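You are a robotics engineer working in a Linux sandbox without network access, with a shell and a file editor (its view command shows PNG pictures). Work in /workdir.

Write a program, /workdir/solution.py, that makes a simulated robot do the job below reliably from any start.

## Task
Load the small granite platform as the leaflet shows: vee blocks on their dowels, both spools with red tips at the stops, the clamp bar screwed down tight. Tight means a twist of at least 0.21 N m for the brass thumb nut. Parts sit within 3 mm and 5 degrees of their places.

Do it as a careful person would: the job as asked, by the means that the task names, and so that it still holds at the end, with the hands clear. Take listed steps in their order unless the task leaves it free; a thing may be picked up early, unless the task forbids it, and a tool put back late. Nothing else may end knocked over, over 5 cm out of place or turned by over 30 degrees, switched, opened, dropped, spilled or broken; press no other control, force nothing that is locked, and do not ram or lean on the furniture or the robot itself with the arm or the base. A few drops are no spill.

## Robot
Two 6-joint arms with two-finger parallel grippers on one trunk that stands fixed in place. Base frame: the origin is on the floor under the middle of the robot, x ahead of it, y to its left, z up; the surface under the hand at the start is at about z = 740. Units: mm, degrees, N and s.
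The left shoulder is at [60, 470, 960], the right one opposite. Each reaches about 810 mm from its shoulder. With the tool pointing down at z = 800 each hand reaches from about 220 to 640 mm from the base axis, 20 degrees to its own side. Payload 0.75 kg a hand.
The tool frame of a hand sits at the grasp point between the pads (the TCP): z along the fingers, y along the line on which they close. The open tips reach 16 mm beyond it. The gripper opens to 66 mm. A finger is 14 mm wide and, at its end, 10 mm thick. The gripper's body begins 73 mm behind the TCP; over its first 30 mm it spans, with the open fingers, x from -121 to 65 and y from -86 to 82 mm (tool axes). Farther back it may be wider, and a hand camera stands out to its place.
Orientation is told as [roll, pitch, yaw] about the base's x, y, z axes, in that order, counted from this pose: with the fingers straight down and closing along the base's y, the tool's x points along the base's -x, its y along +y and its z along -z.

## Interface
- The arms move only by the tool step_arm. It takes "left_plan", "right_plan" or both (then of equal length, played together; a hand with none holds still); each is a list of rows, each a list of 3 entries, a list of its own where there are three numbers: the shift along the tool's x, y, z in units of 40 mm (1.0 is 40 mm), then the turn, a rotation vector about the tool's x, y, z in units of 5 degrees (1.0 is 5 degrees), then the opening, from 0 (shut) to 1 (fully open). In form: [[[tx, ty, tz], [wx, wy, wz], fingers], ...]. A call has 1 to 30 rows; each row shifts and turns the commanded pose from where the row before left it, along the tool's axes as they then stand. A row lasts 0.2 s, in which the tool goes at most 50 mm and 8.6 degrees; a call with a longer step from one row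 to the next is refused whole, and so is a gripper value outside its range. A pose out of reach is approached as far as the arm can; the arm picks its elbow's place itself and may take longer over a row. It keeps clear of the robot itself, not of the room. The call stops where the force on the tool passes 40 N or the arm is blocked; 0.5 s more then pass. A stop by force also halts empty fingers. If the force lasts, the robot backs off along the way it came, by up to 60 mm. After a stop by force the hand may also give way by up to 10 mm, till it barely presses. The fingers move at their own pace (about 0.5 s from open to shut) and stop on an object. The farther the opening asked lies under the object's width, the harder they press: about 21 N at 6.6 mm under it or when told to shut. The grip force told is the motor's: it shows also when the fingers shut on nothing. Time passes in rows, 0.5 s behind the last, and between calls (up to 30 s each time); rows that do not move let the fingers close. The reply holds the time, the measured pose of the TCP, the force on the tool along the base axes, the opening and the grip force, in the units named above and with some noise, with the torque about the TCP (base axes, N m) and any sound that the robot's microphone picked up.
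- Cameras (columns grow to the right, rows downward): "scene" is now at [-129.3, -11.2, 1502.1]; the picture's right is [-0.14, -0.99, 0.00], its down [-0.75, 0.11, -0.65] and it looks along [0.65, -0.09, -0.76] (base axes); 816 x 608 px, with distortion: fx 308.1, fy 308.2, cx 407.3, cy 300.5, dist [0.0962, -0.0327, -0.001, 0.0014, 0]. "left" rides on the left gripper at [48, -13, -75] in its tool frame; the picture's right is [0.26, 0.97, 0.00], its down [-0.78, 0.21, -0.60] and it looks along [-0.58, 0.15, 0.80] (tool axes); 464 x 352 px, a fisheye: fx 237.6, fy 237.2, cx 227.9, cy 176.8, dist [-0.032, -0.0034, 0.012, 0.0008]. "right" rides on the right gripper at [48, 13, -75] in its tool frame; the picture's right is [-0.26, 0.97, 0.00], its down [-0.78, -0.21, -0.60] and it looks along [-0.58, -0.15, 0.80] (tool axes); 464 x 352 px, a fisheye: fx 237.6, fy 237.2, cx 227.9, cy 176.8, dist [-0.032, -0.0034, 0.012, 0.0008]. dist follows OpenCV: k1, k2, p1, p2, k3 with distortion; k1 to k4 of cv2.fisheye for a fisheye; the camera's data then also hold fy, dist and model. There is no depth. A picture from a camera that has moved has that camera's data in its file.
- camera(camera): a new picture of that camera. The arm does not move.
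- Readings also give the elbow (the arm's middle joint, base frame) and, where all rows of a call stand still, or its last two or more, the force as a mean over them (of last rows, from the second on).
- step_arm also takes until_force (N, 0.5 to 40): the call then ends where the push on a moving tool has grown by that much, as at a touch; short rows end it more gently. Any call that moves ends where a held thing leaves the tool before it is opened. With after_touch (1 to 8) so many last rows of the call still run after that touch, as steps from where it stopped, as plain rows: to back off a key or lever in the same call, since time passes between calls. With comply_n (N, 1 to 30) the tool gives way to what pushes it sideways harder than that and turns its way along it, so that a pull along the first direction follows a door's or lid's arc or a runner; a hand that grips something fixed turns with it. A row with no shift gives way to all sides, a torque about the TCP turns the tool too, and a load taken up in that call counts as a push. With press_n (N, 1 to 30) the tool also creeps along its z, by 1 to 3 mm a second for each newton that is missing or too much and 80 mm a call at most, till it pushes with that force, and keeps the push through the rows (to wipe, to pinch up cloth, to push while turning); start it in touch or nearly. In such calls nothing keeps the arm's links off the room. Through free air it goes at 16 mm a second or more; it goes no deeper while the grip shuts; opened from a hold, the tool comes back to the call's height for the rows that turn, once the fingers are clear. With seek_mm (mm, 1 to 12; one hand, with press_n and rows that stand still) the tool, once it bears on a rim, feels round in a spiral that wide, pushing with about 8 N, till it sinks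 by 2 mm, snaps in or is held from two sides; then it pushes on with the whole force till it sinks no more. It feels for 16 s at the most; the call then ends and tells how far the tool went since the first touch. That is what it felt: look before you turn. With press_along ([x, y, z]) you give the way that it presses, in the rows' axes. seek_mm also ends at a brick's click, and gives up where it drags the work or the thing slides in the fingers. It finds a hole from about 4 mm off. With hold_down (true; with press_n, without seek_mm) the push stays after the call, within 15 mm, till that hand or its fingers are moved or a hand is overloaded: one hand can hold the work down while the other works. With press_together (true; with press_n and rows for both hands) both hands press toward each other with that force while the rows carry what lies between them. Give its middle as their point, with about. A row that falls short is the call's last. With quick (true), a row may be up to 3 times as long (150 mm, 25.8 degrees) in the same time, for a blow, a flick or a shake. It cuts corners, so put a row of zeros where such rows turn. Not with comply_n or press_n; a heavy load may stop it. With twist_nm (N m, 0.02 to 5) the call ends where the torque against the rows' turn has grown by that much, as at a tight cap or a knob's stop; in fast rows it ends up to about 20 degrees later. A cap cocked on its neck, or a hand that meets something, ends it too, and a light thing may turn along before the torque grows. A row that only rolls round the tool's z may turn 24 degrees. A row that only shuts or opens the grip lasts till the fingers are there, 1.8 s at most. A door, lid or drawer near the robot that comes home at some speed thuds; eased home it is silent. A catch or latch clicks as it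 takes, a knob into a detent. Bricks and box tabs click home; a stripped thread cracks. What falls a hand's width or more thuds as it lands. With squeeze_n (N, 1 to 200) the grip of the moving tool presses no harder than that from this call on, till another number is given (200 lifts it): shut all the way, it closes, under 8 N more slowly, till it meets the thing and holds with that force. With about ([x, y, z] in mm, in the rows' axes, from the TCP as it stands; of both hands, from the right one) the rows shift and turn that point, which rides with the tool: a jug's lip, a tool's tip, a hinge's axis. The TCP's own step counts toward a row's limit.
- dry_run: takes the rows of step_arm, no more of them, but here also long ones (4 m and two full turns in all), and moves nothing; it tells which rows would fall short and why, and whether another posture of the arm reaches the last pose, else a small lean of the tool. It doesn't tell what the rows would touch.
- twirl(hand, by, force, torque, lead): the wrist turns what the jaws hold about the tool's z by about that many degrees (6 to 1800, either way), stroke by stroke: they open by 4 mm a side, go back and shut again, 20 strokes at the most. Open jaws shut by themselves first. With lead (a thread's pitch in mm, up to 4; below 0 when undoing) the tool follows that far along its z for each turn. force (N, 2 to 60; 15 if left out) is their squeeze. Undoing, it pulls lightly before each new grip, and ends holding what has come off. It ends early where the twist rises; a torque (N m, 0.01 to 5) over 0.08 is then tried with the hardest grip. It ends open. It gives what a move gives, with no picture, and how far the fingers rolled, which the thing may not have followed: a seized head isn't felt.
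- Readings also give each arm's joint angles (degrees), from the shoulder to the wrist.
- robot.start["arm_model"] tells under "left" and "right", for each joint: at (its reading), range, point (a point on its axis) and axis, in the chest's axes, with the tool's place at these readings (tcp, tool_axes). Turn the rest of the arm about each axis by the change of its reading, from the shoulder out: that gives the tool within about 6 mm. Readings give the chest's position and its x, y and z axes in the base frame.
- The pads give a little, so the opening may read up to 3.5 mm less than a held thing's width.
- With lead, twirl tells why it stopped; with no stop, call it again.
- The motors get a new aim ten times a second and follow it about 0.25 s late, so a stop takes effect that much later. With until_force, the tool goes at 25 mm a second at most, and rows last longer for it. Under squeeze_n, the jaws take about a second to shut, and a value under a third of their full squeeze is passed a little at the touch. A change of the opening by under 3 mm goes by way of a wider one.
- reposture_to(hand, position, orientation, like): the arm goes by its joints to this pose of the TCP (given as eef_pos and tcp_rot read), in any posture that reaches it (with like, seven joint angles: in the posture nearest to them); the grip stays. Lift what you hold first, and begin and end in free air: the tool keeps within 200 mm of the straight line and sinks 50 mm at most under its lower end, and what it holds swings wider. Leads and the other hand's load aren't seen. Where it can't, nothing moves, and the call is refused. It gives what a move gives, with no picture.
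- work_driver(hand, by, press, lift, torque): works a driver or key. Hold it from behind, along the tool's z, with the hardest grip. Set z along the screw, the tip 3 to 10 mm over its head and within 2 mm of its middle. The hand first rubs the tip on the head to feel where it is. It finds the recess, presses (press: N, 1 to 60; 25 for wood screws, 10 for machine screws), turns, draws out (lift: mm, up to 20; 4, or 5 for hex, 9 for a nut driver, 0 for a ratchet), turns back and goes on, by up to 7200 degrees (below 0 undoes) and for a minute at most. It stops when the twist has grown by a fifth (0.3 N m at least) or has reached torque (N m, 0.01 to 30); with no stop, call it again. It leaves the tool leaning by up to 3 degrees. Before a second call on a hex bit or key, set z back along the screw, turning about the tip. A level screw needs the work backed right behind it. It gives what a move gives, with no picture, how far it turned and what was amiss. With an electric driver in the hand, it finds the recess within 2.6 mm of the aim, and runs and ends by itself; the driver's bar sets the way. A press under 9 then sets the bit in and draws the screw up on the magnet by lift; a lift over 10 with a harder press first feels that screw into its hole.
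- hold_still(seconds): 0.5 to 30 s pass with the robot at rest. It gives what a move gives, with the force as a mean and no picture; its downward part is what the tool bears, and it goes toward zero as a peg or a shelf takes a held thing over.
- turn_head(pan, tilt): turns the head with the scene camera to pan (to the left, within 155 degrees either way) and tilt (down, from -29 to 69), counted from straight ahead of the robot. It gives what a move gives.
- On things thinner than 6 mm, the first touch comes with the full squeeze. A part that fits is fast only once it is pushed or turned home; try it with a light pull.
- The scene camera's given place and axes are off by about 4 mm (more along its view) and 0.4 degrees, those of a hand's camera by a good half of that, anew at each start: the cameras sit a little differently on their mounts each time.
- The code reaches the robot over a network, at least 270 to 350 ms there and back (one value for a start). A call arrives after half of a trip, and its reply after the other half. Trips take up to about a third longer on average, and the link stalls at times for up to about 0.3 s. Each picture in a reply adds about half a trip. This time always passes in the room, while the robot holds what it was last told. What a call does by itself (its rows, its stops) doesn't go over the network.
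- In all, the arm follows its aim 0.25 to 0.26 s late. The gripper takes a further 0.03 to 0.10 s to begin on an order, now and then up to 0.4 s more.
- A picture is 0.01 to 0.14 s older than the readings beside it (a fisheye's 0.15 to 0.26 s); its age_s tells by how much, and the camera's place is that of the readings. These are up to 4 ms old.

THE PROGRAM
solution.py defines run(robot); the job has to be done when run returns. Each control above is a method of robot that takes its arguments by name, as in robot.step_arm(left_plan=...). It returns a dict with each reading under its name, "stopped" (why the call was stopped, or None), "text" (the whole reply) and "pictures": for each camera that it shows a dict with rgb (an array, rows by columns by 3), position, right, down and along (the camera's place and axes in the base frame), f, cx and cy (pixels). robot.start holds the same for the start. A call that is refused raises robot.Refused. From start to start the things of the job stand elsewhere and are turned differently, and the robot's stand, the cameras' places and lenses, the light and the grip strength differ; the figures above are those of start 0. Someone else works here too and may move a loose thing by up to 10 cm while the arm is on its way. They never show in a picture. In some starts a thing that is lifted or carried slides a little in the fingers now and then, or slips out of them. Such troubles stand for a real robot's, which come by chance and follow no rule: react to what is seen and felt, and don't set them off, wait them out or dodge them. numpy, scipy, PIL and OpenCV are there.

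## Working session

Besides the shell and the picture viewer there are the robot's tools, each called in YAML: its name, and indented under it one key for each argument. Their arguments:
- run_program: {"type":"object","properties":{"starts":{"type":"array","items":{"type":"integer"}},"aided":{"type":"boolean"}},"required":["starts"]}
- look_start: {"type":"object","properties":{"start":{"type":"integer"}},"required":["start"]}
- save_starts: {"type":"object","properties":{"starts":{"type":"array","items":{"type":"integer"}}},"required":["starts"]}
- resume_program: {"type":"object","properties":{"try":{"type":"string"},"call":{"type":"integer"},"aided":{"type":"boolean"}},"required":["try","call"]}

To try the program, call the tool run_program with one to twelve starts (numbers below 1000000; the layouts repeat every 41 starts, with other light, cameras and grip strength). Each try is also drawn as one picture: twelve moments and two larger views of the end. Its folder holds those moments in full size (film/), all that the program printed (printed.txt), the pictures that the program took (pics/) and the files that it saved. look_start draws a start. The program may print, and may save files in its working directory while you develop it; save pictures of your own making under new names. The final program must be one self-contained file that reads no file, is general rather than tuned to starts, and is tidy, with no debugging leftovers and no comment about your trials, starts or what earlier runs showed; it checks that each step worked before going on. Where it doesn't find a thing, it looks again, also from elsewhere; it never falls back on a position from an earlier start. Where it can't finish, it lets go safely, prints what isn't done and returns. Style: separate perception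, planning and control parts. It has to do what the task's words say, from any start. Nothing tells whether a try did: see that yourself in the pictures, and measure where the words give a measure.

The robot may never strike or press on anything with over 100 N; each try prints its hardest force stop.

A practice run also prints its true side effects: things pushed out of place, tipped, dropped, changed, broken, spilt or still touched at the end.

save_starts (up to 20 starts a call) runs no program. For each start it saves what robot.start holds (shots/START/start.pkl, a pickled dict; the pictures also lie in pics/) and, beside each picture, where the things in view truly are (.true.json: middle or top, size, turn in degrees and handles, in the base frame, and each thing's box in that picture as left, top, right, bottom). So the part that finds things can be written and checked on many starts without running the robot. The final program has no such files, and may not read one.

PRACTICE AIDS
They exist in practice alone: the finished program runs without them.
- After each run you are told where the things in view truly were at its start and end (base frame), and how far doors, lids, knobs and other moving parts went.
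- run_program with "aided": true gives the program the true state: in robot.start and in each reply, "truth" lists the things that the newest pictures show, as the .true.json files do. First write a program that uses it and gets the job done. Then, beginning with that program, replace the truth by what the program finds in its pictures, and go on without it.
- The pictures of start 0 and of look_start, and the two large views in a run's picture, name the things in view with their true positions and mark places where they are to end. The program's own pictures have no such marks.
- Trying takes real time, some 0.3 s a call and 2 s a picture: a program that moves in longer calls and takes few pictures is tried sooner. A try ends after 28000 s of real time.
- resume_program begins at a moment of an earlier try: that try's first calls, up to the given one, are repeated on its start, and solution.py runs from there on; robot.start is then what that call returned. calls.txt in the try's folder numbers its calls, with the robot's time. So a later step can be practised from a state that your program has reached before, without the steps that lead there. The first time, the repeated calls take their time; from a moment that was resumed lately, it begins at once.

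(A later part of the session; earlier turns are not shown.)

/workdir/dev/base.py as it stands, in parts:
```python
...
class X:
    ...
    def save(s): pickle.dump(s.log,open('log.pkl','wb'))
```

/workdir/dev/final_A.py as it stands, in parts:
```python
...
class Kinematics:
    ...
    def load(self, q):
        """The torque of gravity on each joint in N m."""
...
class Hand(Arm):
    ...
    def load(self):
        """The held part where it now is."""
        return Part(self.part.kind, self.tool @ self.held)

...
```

run_program:
  starts: [103,123,106,32,33,34,35,36,37,38,39,40]

```text
start 103: the program ran to its end; ended at 3076 s after 998 calls; force stops 0; side effects: none; picture: runs/030_start103/film.png
truly, at the start (base frame, mm): blue vee block middle [354.0, 323.0, 755.0], turned 51.0 degrees; blue vee block middle [336.0, 213.0, 755.0], turned 28.0 degrees; blue vee block middle [539.0, 157.0, 755.0], turned -90.0 degrees; blue vee block middle [412.0, 131.0, 755.0], turned -159.0 degrees; red-tipped spool middle [281.0, -30.0, 803.0], turned -84.0 degrees; red-tipped spool middle [288.0, -100.0, 803.0], turned -84.0 degrees; orange clamp bar middle [412.0, -296.0, 747.0], turned -17.0 degrees; brass thumb nut middle [433.0, -446.0, 748.0], turned 164.0 degrees; brass thumb nut middle [266.0, -263.0, 748.0], turned -31.0 degrees; twin spool pallet middle [284.0, -65.0, 757.0], turned -84.0 degrees
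truly, at the end (base frame, mm): blue vee block middle [457.0, -2.0, 823.0], turned -90.0 degrees; blue vee block middle [533.0, -2.0, 823.0], turned -90.0 degrees; blue vee block middle [457.0, -78.0, 823.0], turned -90.0 degrees; blue vee block middle [533.0, -78.0, 823.0], turned 90.0 degrees; red-tipped spool middle [496.0, -2.0, 840.0], turned 90.0 degrees; red-tipped spool middle [496.0, -78.0, 841.0], turned 90.0 degrees; orange clamp bar middle [487.0, -313.0, 751.0], turned -7.0 degrees; brass thumb nut middle [433.0, -446.0, 748.0], turned 164.0 degrees; brass thumb nut middle [266.0, -263.0, 748.0], turned -31.0 degrees; new element middle [375.0, 730.0, 771.0], turned -90.0 degrees; twin spool pallet middle [284.0, -65.0, 757.0], turned -84.0 degrees
setback: the vee block is not where it was
setback: the left hand stopped: stopped in row 7 (left hand): the held thing left the tool; the commanded pose is now the measured one
setback: the right hand stopped: stopped in row 7 (right hand): the held thing left the tool; the commanded pose is now the measured one
setback: the clamp bar does not get to its seat
setback: the clamp bar does not get to its seat
setback: the clamp bar does not get to its seat
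setback: the clamp bar does not get to its seat
setback: the clamp bar does not get to its seat
setback: the clamp bar does not get to its seat
setback: the clamp bar does not get to its seat
setback: the clamp bar does not get to its seat
setback: the clamp bar does not get to its seat
not done: the clamp bar is not in place; the left thumb nut is not in place; the right thumb nut is not in place

start 123: the program ran to its end; ended at 1521 s after 627 calls; force stops 0; side effects: none; picture: runs/030_start123/film.png
truly, at the start (base frame, mm): blue vee block middle [349.0, 316.0, 755.0], turned 57.0 degrees; blue vee block middle [305.0, 144.0, 755.0], turned 158.0 degrees; blue vee block middle [477.0, 176.0, 755.0], turned -23.0 degrees; blue vee block middle [378.0, 89.0, 755.0], turned 134.0 degrees; red-tipped spool middle [347.0, -19.0, 803.0], turned -115.0 degrees; red-tipped spool middle [318.0, -83.0, 803.0], turned -115.0 degrees; orange clamp bar middle [418.0, -339.0, 747.0], turned 81.0 degrees; brass thumb nut middle [282.0, -447.0, 748.0], turned 137.0 degrees; brass thumb nut middle [534.0, -240.0, 748.0], turned 51.0 degrees; twin spool pallet middle [332.0, -51.0, 757.0], turned -115.0 degrees
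truly, at the end (base frame, mm): blue vee block middle [457.0, -2.0, 823.0], turned -90.0 degrees; blue vee block middle [533.0, -2.0, 823.0], turned 90.0 degrees; blue vee block middle [533.0, -78.0, 823.0], turned -90.0 degrees; blue vee block middle [457.0, -78.0, 823.0], turned 90.0 degrees; red-tipped spool middle [496.0, -2.0, 841.0], turned -90.0 degrees; red-tipped spool middle [496.0, -78.0, 841.0], turned 90.0 degrees; orange clamp bar middle [495.0, -40.0, 859.0], turned 90.0 degrees; brass thumb nut middle [495.0, -128.0, 875.0], turned 57.0 degrees; brass thumb nut middle [495.0, 48.0, 875.0], turned 3.0 degrees; new element middle [375.0, 730.0, 771.0], turned -90.0 degrees
The platform is loaded and both nuts are tight.

start 106: the simulator could not run this start; take another

start 32: the program ran to its end; ended at 1404 s after 593 calls; force stops 0; side effects: none; picture: runs/030_start32/film.png
truly, at the start (base frame, mm): blue vee block middle [326.0, 392.0, 755.0], turned -113.0 degrees; blue vee block middle [298.0, 240.0, 755.0], turned -78.0 degrees; blue vee block middle [351.0, 253.0, 755.0], turned -59.0 degrees; blue vee block middle [327.0, 154.0, 755.0], turned 95.0 degrees; red-tipped spool middle [257.0, 60.0, 803.0], turned -105.0 degrees; red-tipped spool middle [238.0, -8.0, 803.0], turned -105.0 degrees; orange clamp bar middle [348.0, -246.0, 747.0], turned -74.0 degrees; brass thumb nut middle [479.0, -254.0, 748.0], turned 68.0 degrees; brass thumb nut middle [340.0, -81.0, 748.0], turned -56.0 degrees; twin spool pallet middle [248.0, 26.0, 757.0], turned -105.0 degrees
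truly, at the end (base frame, mm): blue vee block middle [483.0, -28.0, 823.0], turned 90.0 degrees; blue vee block middle [483.0, 48.0, 823.0], turned -90.0 degrees; blue vee block middle [407.0, 48.0, 823.0], turned -90.0 degrees; blue vee block middle [407.0, -28.0, 823.0], turned 90.0 degrees; red-tipped spool middle [446.0, 48.0, 840.0], turned -90.0 degrees; red-tipped spool middle [446.0, -28.0, 841.0], turned -90.0 degrees; orange clamp bar middle [444.0, 9.0, 859.0], turned -90.0 degrees; brass thumb nut middle [445.0, 98.0, 875.0], turned 14.0 degrees; brass thumb nut middle [445.0, -78.0, 875.0], turned -68.0 degrees; new element middle [325.0, 780.0, 771.0], turned -90.0 degrees
The platform is loaded and both nuts are tight.

start 33: the program ran to its end; ended at 1767 s after 756 calls; force stops 0; side effects: none; picture: runs/030_start33/film.png
truly, at the start (base frame, mm): blue vee block middle [326.0, 289.0, 755.0], turned -12.0 degrees; blue vee block middle [440.0, 70.0, 755.0], turned 33.0 degrees; blue vee block middle [506.0, 134.0, 755.0], turned 161.0 degrees; blue vee block middle [375.0, 192.0, 755.0], turned 157.0 degrees; red-tipped spool middle [356.0, -41.0, 803.0], turned -101.0 degrees; red-tipped spool middle [343.0, -110.0, 803.0], turned -101.0 degrees; orange clamp bar middle [381.0, -328.0, 747.0], turned 79.0 degrees; brass thumb nut middle [434.0, -91.0, 748.0], turned 147.0 degrees; brass thumb nut middle [569.0, -384.0, 748.0], turned -60.0 degrees; twin spool pallet middle [350.0, -75.0, 757.0], turned -101.0 degrees
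truly, at the end (base frame, mm): blue vee block middle [583.0, -52.0, 823.0], turned -90.0 degrees; blue vee block middle [507.0, -52.0, 823.0], turned 90.0 degrees; blue vee block middle [507.0, -128.0, 823.0], turned 90.0 degrees; blue vee block middle [583.0, -128.0, 823.0], turned 90.0 degrees; red-tipped spool middle [546.0, -128.0, 841.0], turned -90.0 degrees; red-tipped spool middle [546.0, -52.0, 841.0], turned 90.0 degrees; orange clamp bar middle [546.0, -89.0, 859.0], turned -90.0 degrees; brass thumb nut middle [545.0, -2.0, 875.0], turned 150.0 degrees; brass thumb nut middle [545.0, -178.0, 875.0], turned -163.0 degrees; new element middle [425.0, 680.0, 771.0], turned -90.0 degrees; twin spool pallet middle [350.0, -76.0, 757.0], turned -100.0 degrees
The platform is loaded and both nuts are tight.

start 34: the simulator could not run this start; take another

start 35: the program ran to its end; ended at 2215 s after 829 calls; force stops 0; side effects: none; picture: runs/030_start35/film.png
truly, at the start (base frame, mm): blue vee block middle [485.0, 291.0, 755.0], turned -174.0 degrees; blue vee block middle [443.0, 167.0, 755.0], turned -127.0 degrees; blue vee block middle [532.0, 398.0, 755.0], turned -55.0 degrees; blue vee block middle [521.0, 233.0, 755.0], turned 115.0 degrees; red-tipped spool middle [393.0, 74.0, 803.0], turned -96.0 degrees; red-tipped spool middle [386.0, 4.0, 803.0], turned -96.0 degrees; orange clamp bar middle [571.0, -251.0, 747.0], turned 4.0 degrees; brass thumb nut middle [660.0, -439.0, 748.0], turned 82.0 degrees; brass thumb nut middle [404.0, -219.0, 748.0], turned -110.0 degrees; twin spool pallet middle [390.0, 39.0, 757.0], turned -96.0 degrees
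truly, at the end (base frame, mm): blue vee block middle [633.0, -78.0, 823.0], turned -90.0 degrees; blue vee block middle [557.0, -78.0, 823.0], turned -90.0 degrees; blue vee block middle [633.0, -2.0, 823.0], turned 90.0 degrees; blue vee block middle [557.0, -2.0, 823.0], turned 90.0 degrees; red-tipped spool middle [596.0, -2.0, 840.0], turned -90.0 degrees; red-tipped spool middle [596.0, -78.0, 841.0], turned -90.0 degrees; orange clamp bar middle [595.0, -39.0, 859.0], turned 90.0 degrees; brass thumb nut middle [595.0, -128.0, 875.0], turned 71.0 degrees; brass thumb nut middle [595.0, 48.0, 875.0], turned 152.0 degrees; new element middle [475.0, 730.0, 771.0], turned -90.0 degrees
The platform is loaded and both nuts are tight.

start 36: the program ran to its end; ended at 1975 s after 765 calls; force stops 0; side effects: none; picture: runs/030_start36/film.png
truly, at the start (base frame, mm): blue vee block middle [334.0, 348.0, 755.0], turned 86.0 degrees; blue vee block middle [290.0, 174.0, 755.0], turned -106.0 degrees; blue vee block middle [349.0, 256.0, 755.0], turned -180.0 degrees; blue vee block middle [403.0, 203.0, 755.0], turned 176.0 degrees; red-tipped spool middle [332.0, 22.0, 803.0], turned -70.0 degrees; red-tipped spool middle [355.0, -44.0, 803.0], turned -70.0 degrees; orange clamp bar middle [353.0, -281.0, 747.0], turned 101.0 degrees; brass thumb nut middle [625.0, -223.0, 748.0], turned 80.0 degrees; brass thumb nut middle [440.0, -302.0, 748.0], turned -93.0 degrees; twin spool pallet middle [343.0, -11.0, 757.0], turned -70.0 degrees
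truly, at the end (base frame, mm): blue vee block middle [457.0, -78.0, 823.0], turned -90.0 degrees; blue vee block middle [457.0, -2.0, 823.0], turned 90.0 degrees; blue vee block middle [533.0, -2.0, 823.0], turned -90.0 degrees; blue vee block middle [533.0, -78.0, 823.0], turned -90.0 degrees; red-tipped spool middle [496.0, -2.0, 840.0], turned 90.0 degrees; red-tipped spool middle [496.0, -78.0, 840.0], turned -90.0 degrees; orange clamp bar middle [494.0, -41.0, 859.0], turned 90.0 degrees; brass thumb nut middle [495.0, -128.0, 875.0], turned -51.0 degrees; brass thumb nut middle [495.0, 48.0, 875.0], turned 172.0 degrees; new element middle [375.0, 730.0, 771.0], turned -90.0 degrees
setback: the left hand stopped: stopped in row 5 (left hand): the held thing left the tool; the commanded pose is now the measured one
setback: the thumb nut is not where it was
The platform is loaded and both nuts are tight.

start 37: the program ran to its end; ended at 1527 s after 623 calls; force stops 0; side effects: none; picture: runs/030_start37/film.png
truly, at the start (base frame, mm): blue vee block middle [367.0, 376.0, 755.0], turned 95.0 degrees; blue vee block middle [441.0, 334.0, 755.0], turned 67.0 degrees; blue vee block middle [320.0, 444.0, 755.0], turned 77.0 degrees; blue vee block middle [422.0, 262.0, 755.0], turned 6.0 degrees; red-tipped spool middle [335.0, 90.0, 803.0], turned -92.0 degrees; red-tipped spool middle [332.0, 20.0, 803.0], turned -92.0 degrees; orange clamp bar middle [465.0, -190.0, 747.0], turned 15.0 degrees; brass thumb nut middle [471.0, -319.0, 748.0], turned -12.0 degrees; brass thumb nut middle [319.0, -271.0, 748.0], turned 179.0 degrees; twin spool pallet middle [333.0, 55.0, 757.0], turned -92.0 degrees
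truly, at the end (base frame, mm): blue vee block middle [457.0, 22.0, 823.0], turned -90.0 degrees; blue vee block middle [457.0, 98.0, 823.0], turned 90.0 degrees; blue vee block middle [533.0, 98.0, 823.0], turned -90.0 degrees; blue vee block middle [533.0, 22.0, 823.0], turned 90.0 degrees; red-tipped spool middle [496.0, 22.0, 840.0], turned -90.0 degrees; red-tipped spool middle [496.0, 98.0, 841.0], turned -90.0 degrees; orange clamp bar middle [495.0, 60.0, 859.0], turned -90.0 degrees; brass thumb nut middle [495.0, 148.0, 875.0], turned -34.0 degrees; brass thumb nut middle [495.0, -28.0, 875.0], turned -29.0 degrees; twin spool pallet middle [333.0, 55.0, 757.0], turned -92.0 degrees
setback: the vee block is not where it was
The platform is loaded and both nuts are tight.

start 38: the program ran to its end; ended at 1674 s after 665 calls; force stops 0; side effects: none; picture: runs/030_start38/film.png
truly, at the start (base frame, mm): blue vee block middle [434.0, 347.0, 755.0], turned -46.0 degrees; blue vee block middle [321.0, 138.0, 755.0], turned 95.0 degrees; blue vee block middle [613.0, 220.0, 755.0], turned -116.0 degrees; blue vee block middle [490.0, 175.0, 755.0], turned -43.0 degrees; red-tipped spool middle [390.0, 40.0, 803.0], turned -87.0 degrees; red-tipped spool middle [393.0, -30.0, 803.0], turned -87.0 degrees; orange clamp bar middle [332.0, -284.0, 747.0], turned -67.0 degrees; brass thumb nut middle [522.0, -259.0, 748.0], turned -151.0 degrees; brass thumb nut middle [498.0, -331.0, 748.0], turned -162.0 degrees; twin spool pallet middle [391.0, 5.0, 757.0], turned -87.0 degrees
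truly, at the end (base frame, mm): blue vee block middle [583.0, -78.0, 823.0], turned 90.0 degrees; blue vee block middle [583.0, -2.0, 823.0], turned 90.0 degrees; blue vee block middle [507.0, -78.0, 823.0], turned 90.0 degrees; blue vee block middle [507.0, -2.0, 823.0], turned 90.0 degrees; red-tipped spool middle [546.0, -2.0, 840.0], turned -90.0 degrees; red-tipped spool middle [546.0, -78.0, 841.0], turned -90.0 degrees; orange clamp bar middle [545.0, -40.0, 859.0], turned -90.0 degrees; brass thumb nut middle [545.0, -128.0, 875.0], turned -175.0 degrees; brass thumb nut middle [545.0, 48.0, 875.0], turned -62.0 degrees; new element middle [425.0, 730.0, 771.0], turned -90.0 degrees
The platform is loaded and both nuts are tight.

start 39: the program ran to its end; ended at 3397 s after 1241 calls; force stops 0; side effects: none; picture: runs/030_start39/film.png
truly, at the start (base frame, mm): blue vee block middle [498.0, 262.0, 755.0], turned -91.0 degrees; blue vee block middle [465.0, 189.0, 755.0], turned 151.0 degrees; blue vee block middle [588.0, 412.0, 755.0], turned -102.0 degrees; blue vee block middle [608.0, 250.0, 755.0], turned 94.0 degrees; red-tipped spool middle [395.0, 102.0, 803.0], turned -90.0 degrees; red-tipped spool middle [395.0, 32.0, 803.0], turned -90.0 degrees; orange clamp bar middle [418.0, -184.0, 747.0], turned -98.0 degrees; brass thumb nut middle [476.0, -9.0, 748.0], turned 16.0 degrees; brass thumb nut middle [564.0, -113.0, 748.0], turned -71.0 degrees; twin spool pallet middle [395.0, 67.0, 757.0], turned -90.0 degrees
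truly, at the end (base frame, mm): blue vee block middle [633.0, 98.0, 823.0], turned -90.0 degrees; blue vee block middle [557.0, 98.0, 823.0], turned 90.0 degrees; blue vee block middle [633.0, 22.0, 823.0], turned -90.0 degrees; blue vee block middle [557.0, 22.0, 823.0], turned 90.0 degrees; red-tipped spool middle [596.0, 98.0, 841.0], turned 90.0 degrees; red-tipped spool middle [596.0, 22.0, 840.0], turned 90.0 degrees; orange clamp bar middle [596.0, 59.0, 859.0], turned -90.0 degrees; brass thumb nut middle [595.0, 148.0, 875.0], turned -7.0 degrees; brass thumb nut middle [595.0, -28.0, 875.0], turned -118.0 degrees
setback: the vee block is not in the fingers
setback: the vee block is not in the fingers
setback: the vee block is not in the fingers
setback: the vee block is not in the fingers
setback: a pose is out of the right hand's reach
setback: a pose is out of the right hand's reach
setback: a pose is out of the right hand's reach
setback: the nut does not get tight
not done: the right thumb nut is not tight; the left thumb nut is not tight

start 40: the program ran to its end; ended at 2707 s after 1009 calls; force stops 7, the hardest at 40 N; side effects: none; picture: runs/030_start40/film.png
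truly, at the start (base frame, mm): blue vee block middle [375.0, 237.0, 755.0], turned -167.0 degrees; blue vee block middle [433.0, 72.0, 755.0], turned 88.0 degrees; blue vee block middle [571.0, 266.0, 755.0], turned -177.0 degrees; blue vee block middle [545.0, 137.0, 755.0], turned 47.0 degrees; red-tipped spool middle [424.0, -61.0, 803.0], turned -71.0 degrees; red-tipped spool middle [447.0, -127.0, 803.0], turned -71.0 degrees; orange clamp bar middle [395.0, -400.0, 747.0], turned -97.0 degrees; brass thumb nut middle [566.0, -289.0, 748.0], turned 162.0 degrees; brass thumb nut middle [485.0, -414.0, 748.0], turned 105.0 degrees; twin spool pallet middle [435.0, -94.0, 757.0], turned -71.0 degrees
truly, at the end (base frame, mm): blue vee block middle [633.0, -128.0, 823.0], turned 90.0 degrees; blue vee block middle [633.0, -52.0, 823.0], turned 90.0 degrees; blue vee block middle [557.0, -52.0, 823.0], turned -90.0 degrees; blue vee block middle [557.0, -128.0, 823.0], turned 90.0 degrees; red-tipped spool middle [596.0, -128.0, 840.0], turned 89.0 degrees; red-tipped spool middle [596.0, -52.0, 840.0], turned -90.0 degrees; orange clamp bar middle [596.0, -89.0, 859.0], turned 90.0 degrees; brass thumb nut middle [595.0, -2.0, 875.0], turned 77.0 degrees; brass thumb nut middle [595.0, -178.0, 875.0], turned -163.0 degrees; new element middle [475.0, 680.0, 771.0], turned -90.0 degrees; twin spool pallet middle [434.0, -94.0, 757.0], turned -70.0 degrees
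setback: the right hand stopped: stopped in row 1 (right hand): the held thing left the tool; the commanded pose is now the measured one
setback: the spool is not where it was
setback: the spool is not where it was
setback: the spool is not where it was
setback: the spool is not where it was
The platform is loaded and both nuts are tight.
```

```bash
cd /workdir; ls runs/030_start103 runs/030_start103/pics | head -12; ls runs/030_start103/pics | wc -l; sed -n '1,3p;560,575p' runs/030_start103/calls.txt; cat runs/030_start103/printed.txt | head -3
```

```text
runs/030_start103:
calls.txt
film
film.png
pics
printed.txt
solution.py

runs/030_start103/pics:
000_left.json
000_left.png
000_right.json
512
1 3.1 s step_arm
2 3.6 s camera
3 6.3 s step_arm
560 1463.7 s step_arm
561 1465.7 s step_arm
562 1466.8 s camera
563 1469.7 s step_arm
564 1470.7 s camera
565 1473.6 s step_arm
566 1476.1 s step_arm
567 1478.3 s step_arm
568 1479.4 s camera
569 1482.6 s step_arm
570 1483.7 s camera
571 1486.3 s step_arm
572 1488.3 s step_arm
573 1490.3 s step_arm
574 1492.3 s step_arm
575 1494.3 s step_arm
setback: the vee block is not where it was
setback: the left hand stopped: stopped in row 7 (left hand): the held thing left the tool; the commanded pose is now the measured one
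setback: the right hand stopped: stopped in row 7 (right hand): the held thing left the tool; the commanded pose is now the measured one
```

View /workdir/runs/030_start103/film.png

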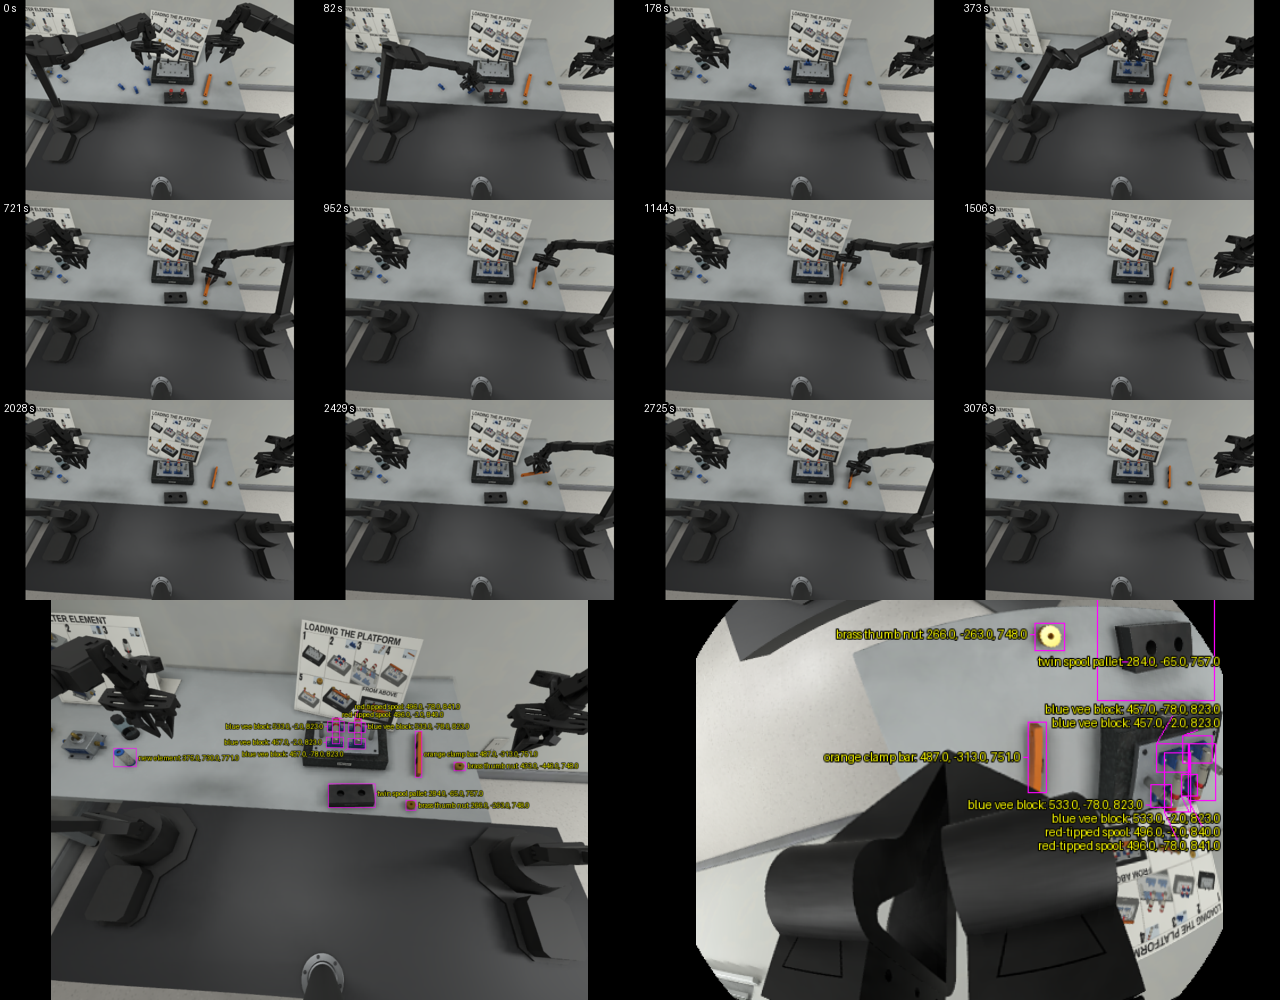

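```bash
cd /workdir && cat > dev/seq.py <<'EOF'
import sys,glob,os,json,numpy as np,cv2
from PIL import Image
run,t0,t1=sys.argv[1],float(sys.argv[2]),float(sys.argv[3]);step=int(sys.argv[4]) if len(sys.argv)>4 else 1
calls=[l.split() for l in open(f'/workdir/runs/{run}/calls.txt')];cams=[c for c in calls if c[-1]=='camera']
fs=[f for f in sorted(glob.glob(f'/workdir/runs/{run}/pics/*.png'),key=lambda f:int(os.path.basename(f).split('_')[0])) if not os.path.basename(f).startswith('000')]
ims=[]
for c,f in list(zip(cams,fs)):
    if t0<=float(c[1])<=t1:
        im=np.array(Image.open(f).convert('RGB'));d=json.load(open(f[:-4]+'.json'))
        im=im[60:330,250:610] if 'scene' in f else im[::-1,::-1]
        im=cv2.resize(np.ascontiguousarray(im),(320,243),interpolation=cv2.INTER_AREA)
        cv2.putText(im,f"{c[0]} {c[1]}s {os.path.basename(f).split('_')[1][0]} {np.round(d['position']).astype(int).tolist()}",(2,12),0,0.42,(255,255,0),1);ims.append(im)
ims=ims[::step][:30];cols=6
W=np.zeros((243*((len(ims)+cols-1)//cols),320*cols,3),np.uint8)
for k,i in enumerate(ims): W[(k//cols)*243:(k//cols+1)*243,(k%cols)*320:(k%cols+1)*320]=i
Image.fromarray(W).save('/workdir/pics/'+(sys.argv[5] if len(sys.argv)>5 else 'm')+'.png');print(len(cams),len(fs),len(ims))
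EOF
python3 dev/seq.py 030_start103 700 1060
```

```text
253 253 30
```

View /workdir/pics/m.png

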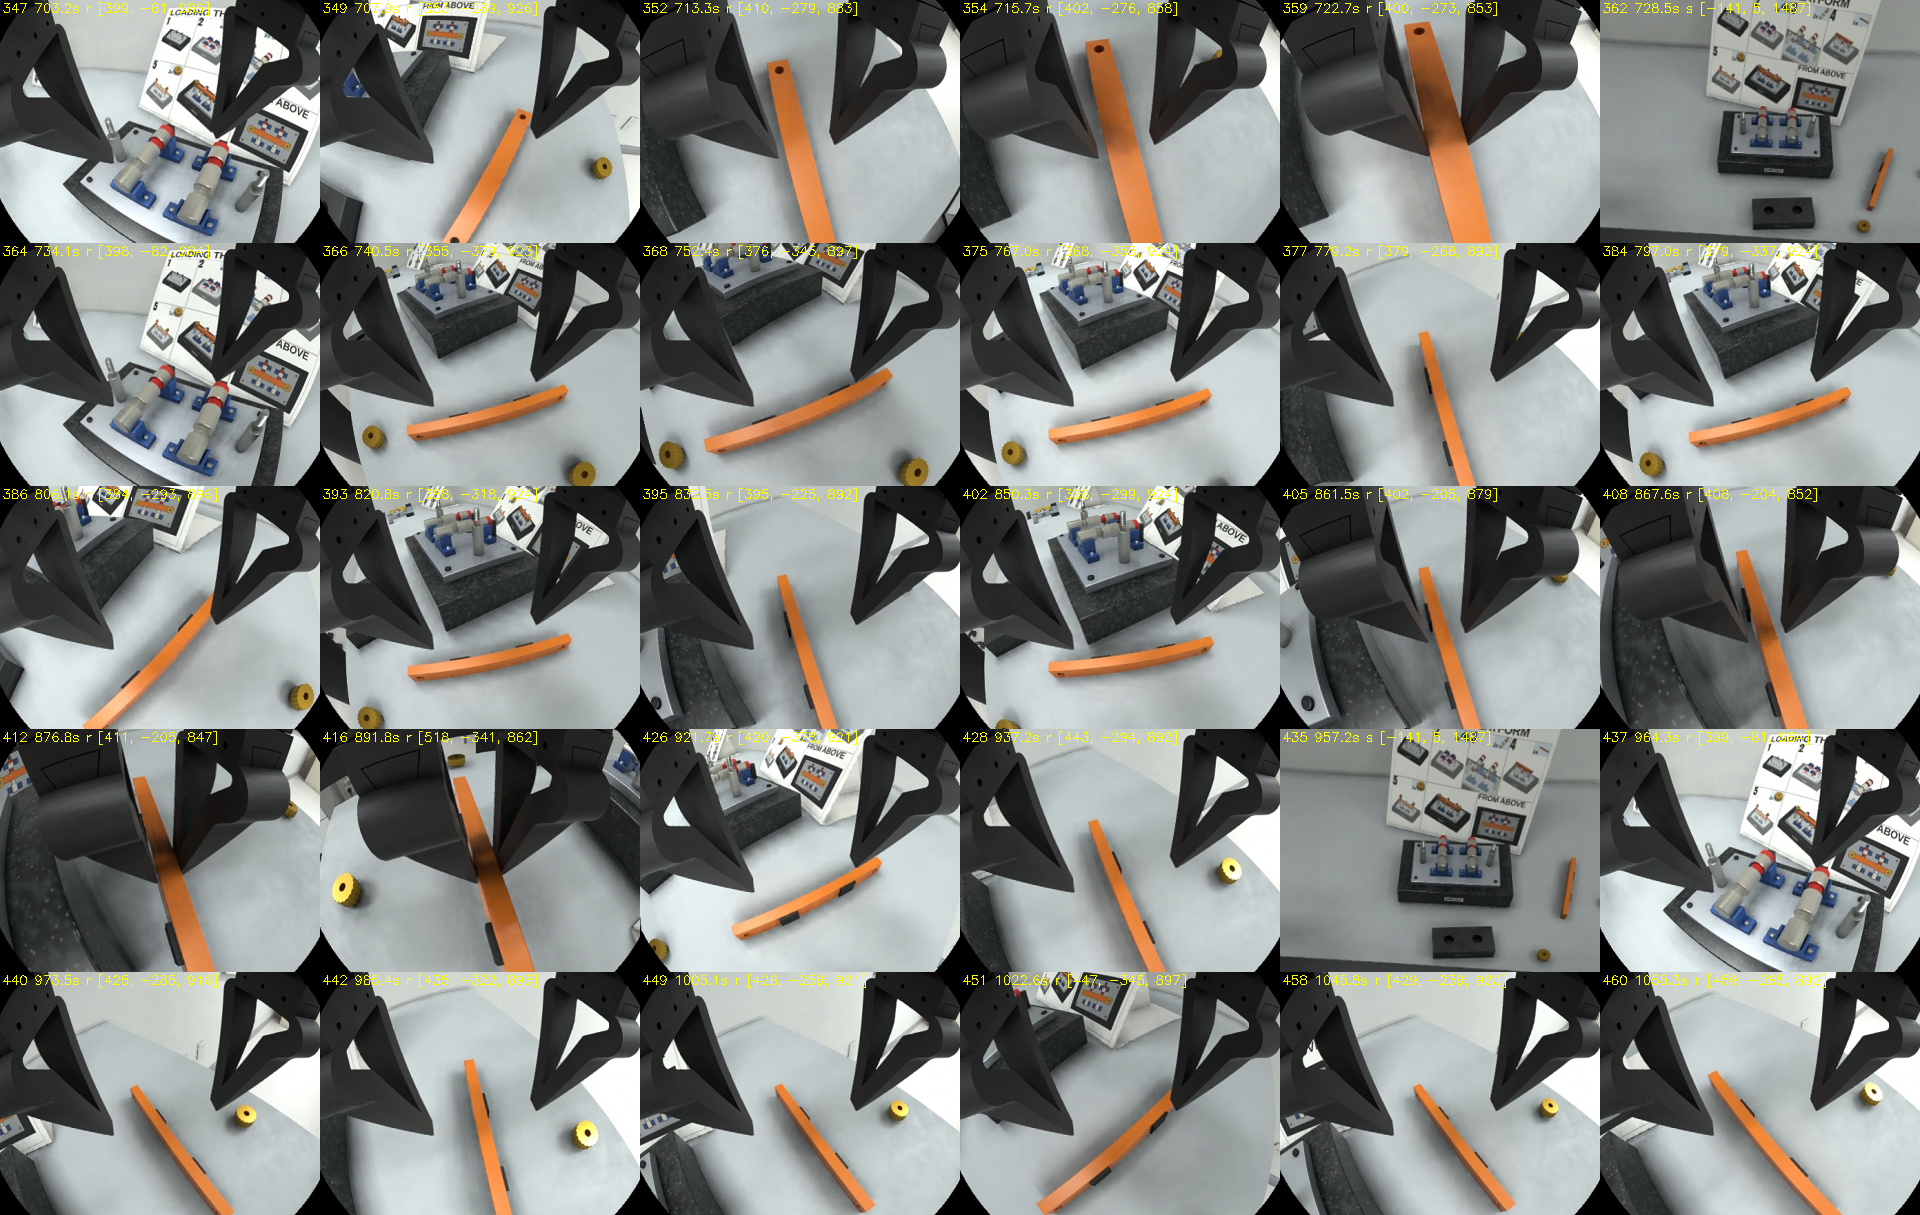

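```bash
cd /workdir && python3 - <<'EOF'
import glob,os
for run in ('030_start39','030_start40'):
    calls=[l.split() for l in open(f'runs/{run}/calls.txt')];cams=[c for c in calls if c[-1]=='camera']
    fs=[f for f in sorted(glob.glob(f'runs/{run}/pics/*.png'),key=lambda f:int(os.path.basename(f).split('_')[0])) if not os.path.basename(f).startswith('000')]
    print(run,[(c[0],c[1]) for c,f in zip(cams,fs) if 'scene' in f])
EOF
python3 dev/seq.py 030_start39 0 3400 11 m; python3 dev/seq.py 030_start40 0 2710 9 m2
```

```text
030_start39 [('5', '7.5'), ('93', '215.4'), ('130', '305.9'), ('187', '424.9'), ('221', '510.5'), ('659', '1761.8'), ('704', '1872.5'), ('749', '1985.6')]
030_start40 [('5', '7.3'), ('224', '447.7'), ('305', '652.5'), ('312', '676.8'), ('328', '734.1'), ('346', '801.9')]
260 260 24
209 209 24
```

View /workdir/pics/m.png

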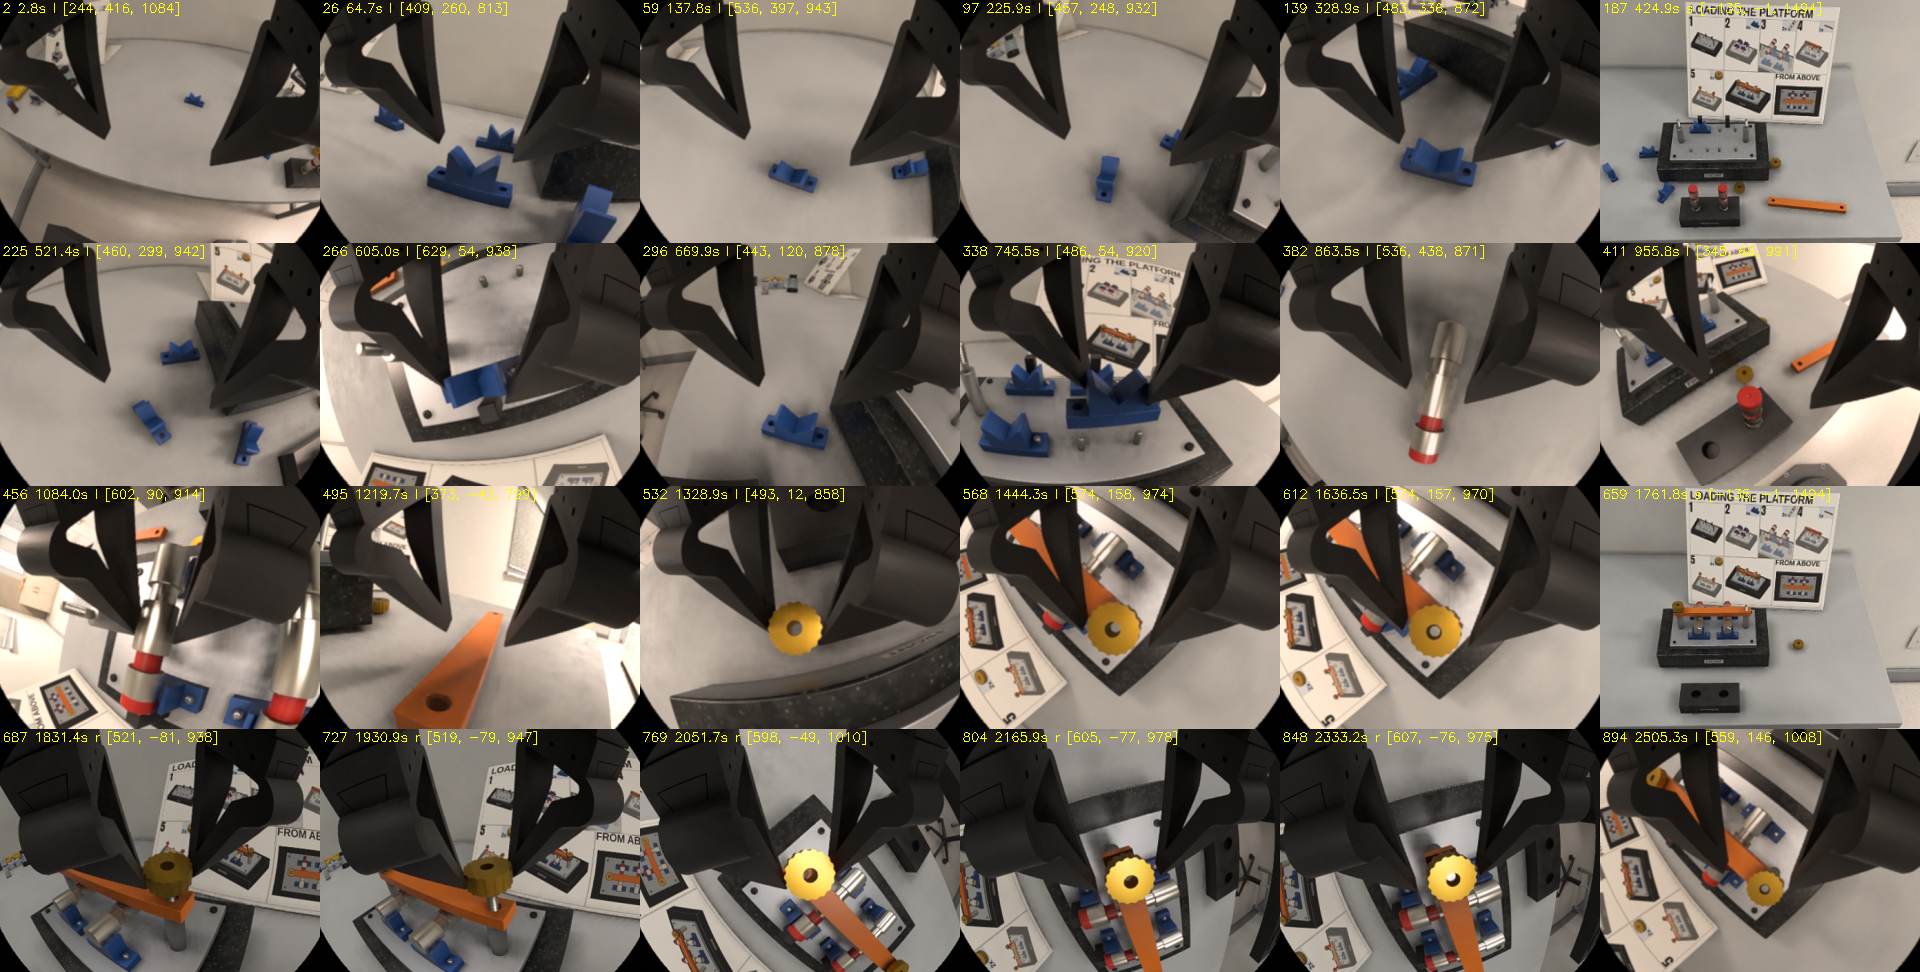

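```bash
cd /workdir && python3 dev/seq.py 030_start39 2400 3400 1 m; awk '$1>=890 && $1<=1010 {printf "%s:%.1f%s ", $1,$2-t,($4=="camera"?"C":""); } {t=$2}' runs/030_start39/calls.txt; echo; python3 - <<'EOF'
import pickle,glob
for f in glob.glob('/workdir/runs/030_start39/pics/000*json')[:1]: print(open(f).read()[:600])
EOF
ls runs/030_start39 runs/030_start39/film
```

```text
260 260 13
890:4.0 891:5.7 892:5.7 893:2.0 894:1.0C 895:3.3 896:1.0C 897:3.5 898:5.6 899:4.4 900:1.8 901:2.3 902:2.6 903:1.1C 904:2.9 905:1.8 906:2.3 907:1.8 908:4.4 909:1.8 910:1.9 911:2.0 912:3.5 913:4.5 914:1.7 915:2.0 916:1.7 917:3.2 918:2.4 919:1.8 920:2.2 921:1.9 922:2.4 923:2.5 924:2.1 925:2.2 926:1.8 927:3.5 928:4.3 929:1.8 930:2.0 931:1.9 932:3.0 933:2.4 934:2.0 935:2.0 936:1.7 937:3.4 938:4.5 939:1.8 940:2.1 941:1.8 942:3.3 943:2.3 944:1.8 945:2.0 946:1.8 947:3.1 948:4.4 949:1.8 950:2.0 951:1.8 952:3.5 953:4.5 954:1.8 955:2.0 956:1.9 957:3.3 958:1.9 959:1.9 960:4.4 961:1.8 962:2.0 963:1.9 964:3.5 965:4.4 966:1.7 967:2.0 968:1.7 969:3.0 970:2.4 971:1.8 972:2.0 973:1.7 974:2.4 975:2.5 976:1.8 977:2.0 978:1.9 979:3.6 980:4.7 981:1.7 982:2.0 983:1.9 984:2.9 985:2.6 986:1.8 987:1.9 988:1.8 989:3.2 990:4.4 991:2.1 992:1.9 993:1.8 994:3.0 995:2.4 996:1.8 997:2.3 998:1.8 999:2.9 1000:4.4 1001:1.9 1002:2.3 1003:1.8 1004:3.4 1005:4.4 1006:2.0 1007:2.0 1008:1.8 1009:3.2 1010:6.4 
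{"position": [253.1, 176.0, 1162.6], "right": [-0.255, 0.9669, 0.0101], "down": [0.7803, 0.1996, 0.5927], "along": [0.571, 0.159, -0.8053], "f": 237.6, "cx": 227.9, "cy": 176.8, "fy": 237.2, "dist": [-0.032, -0.0034, 0.012, 0.0008], "model": "fisheye", "age_s": 0.167}
runs/030_start39:
calls.txt
film
film.png
pics
printed.txt
solution.py

runs/030_start39/film:
00_0s.png
01_92s.png
02_211s.png
03_325s.png
04_603s.png
05_930s.png
06_1285s.png
07_1762s.png
08_2205s.png
09_2580s.png
10_3014s.png
11_3397s.png
```

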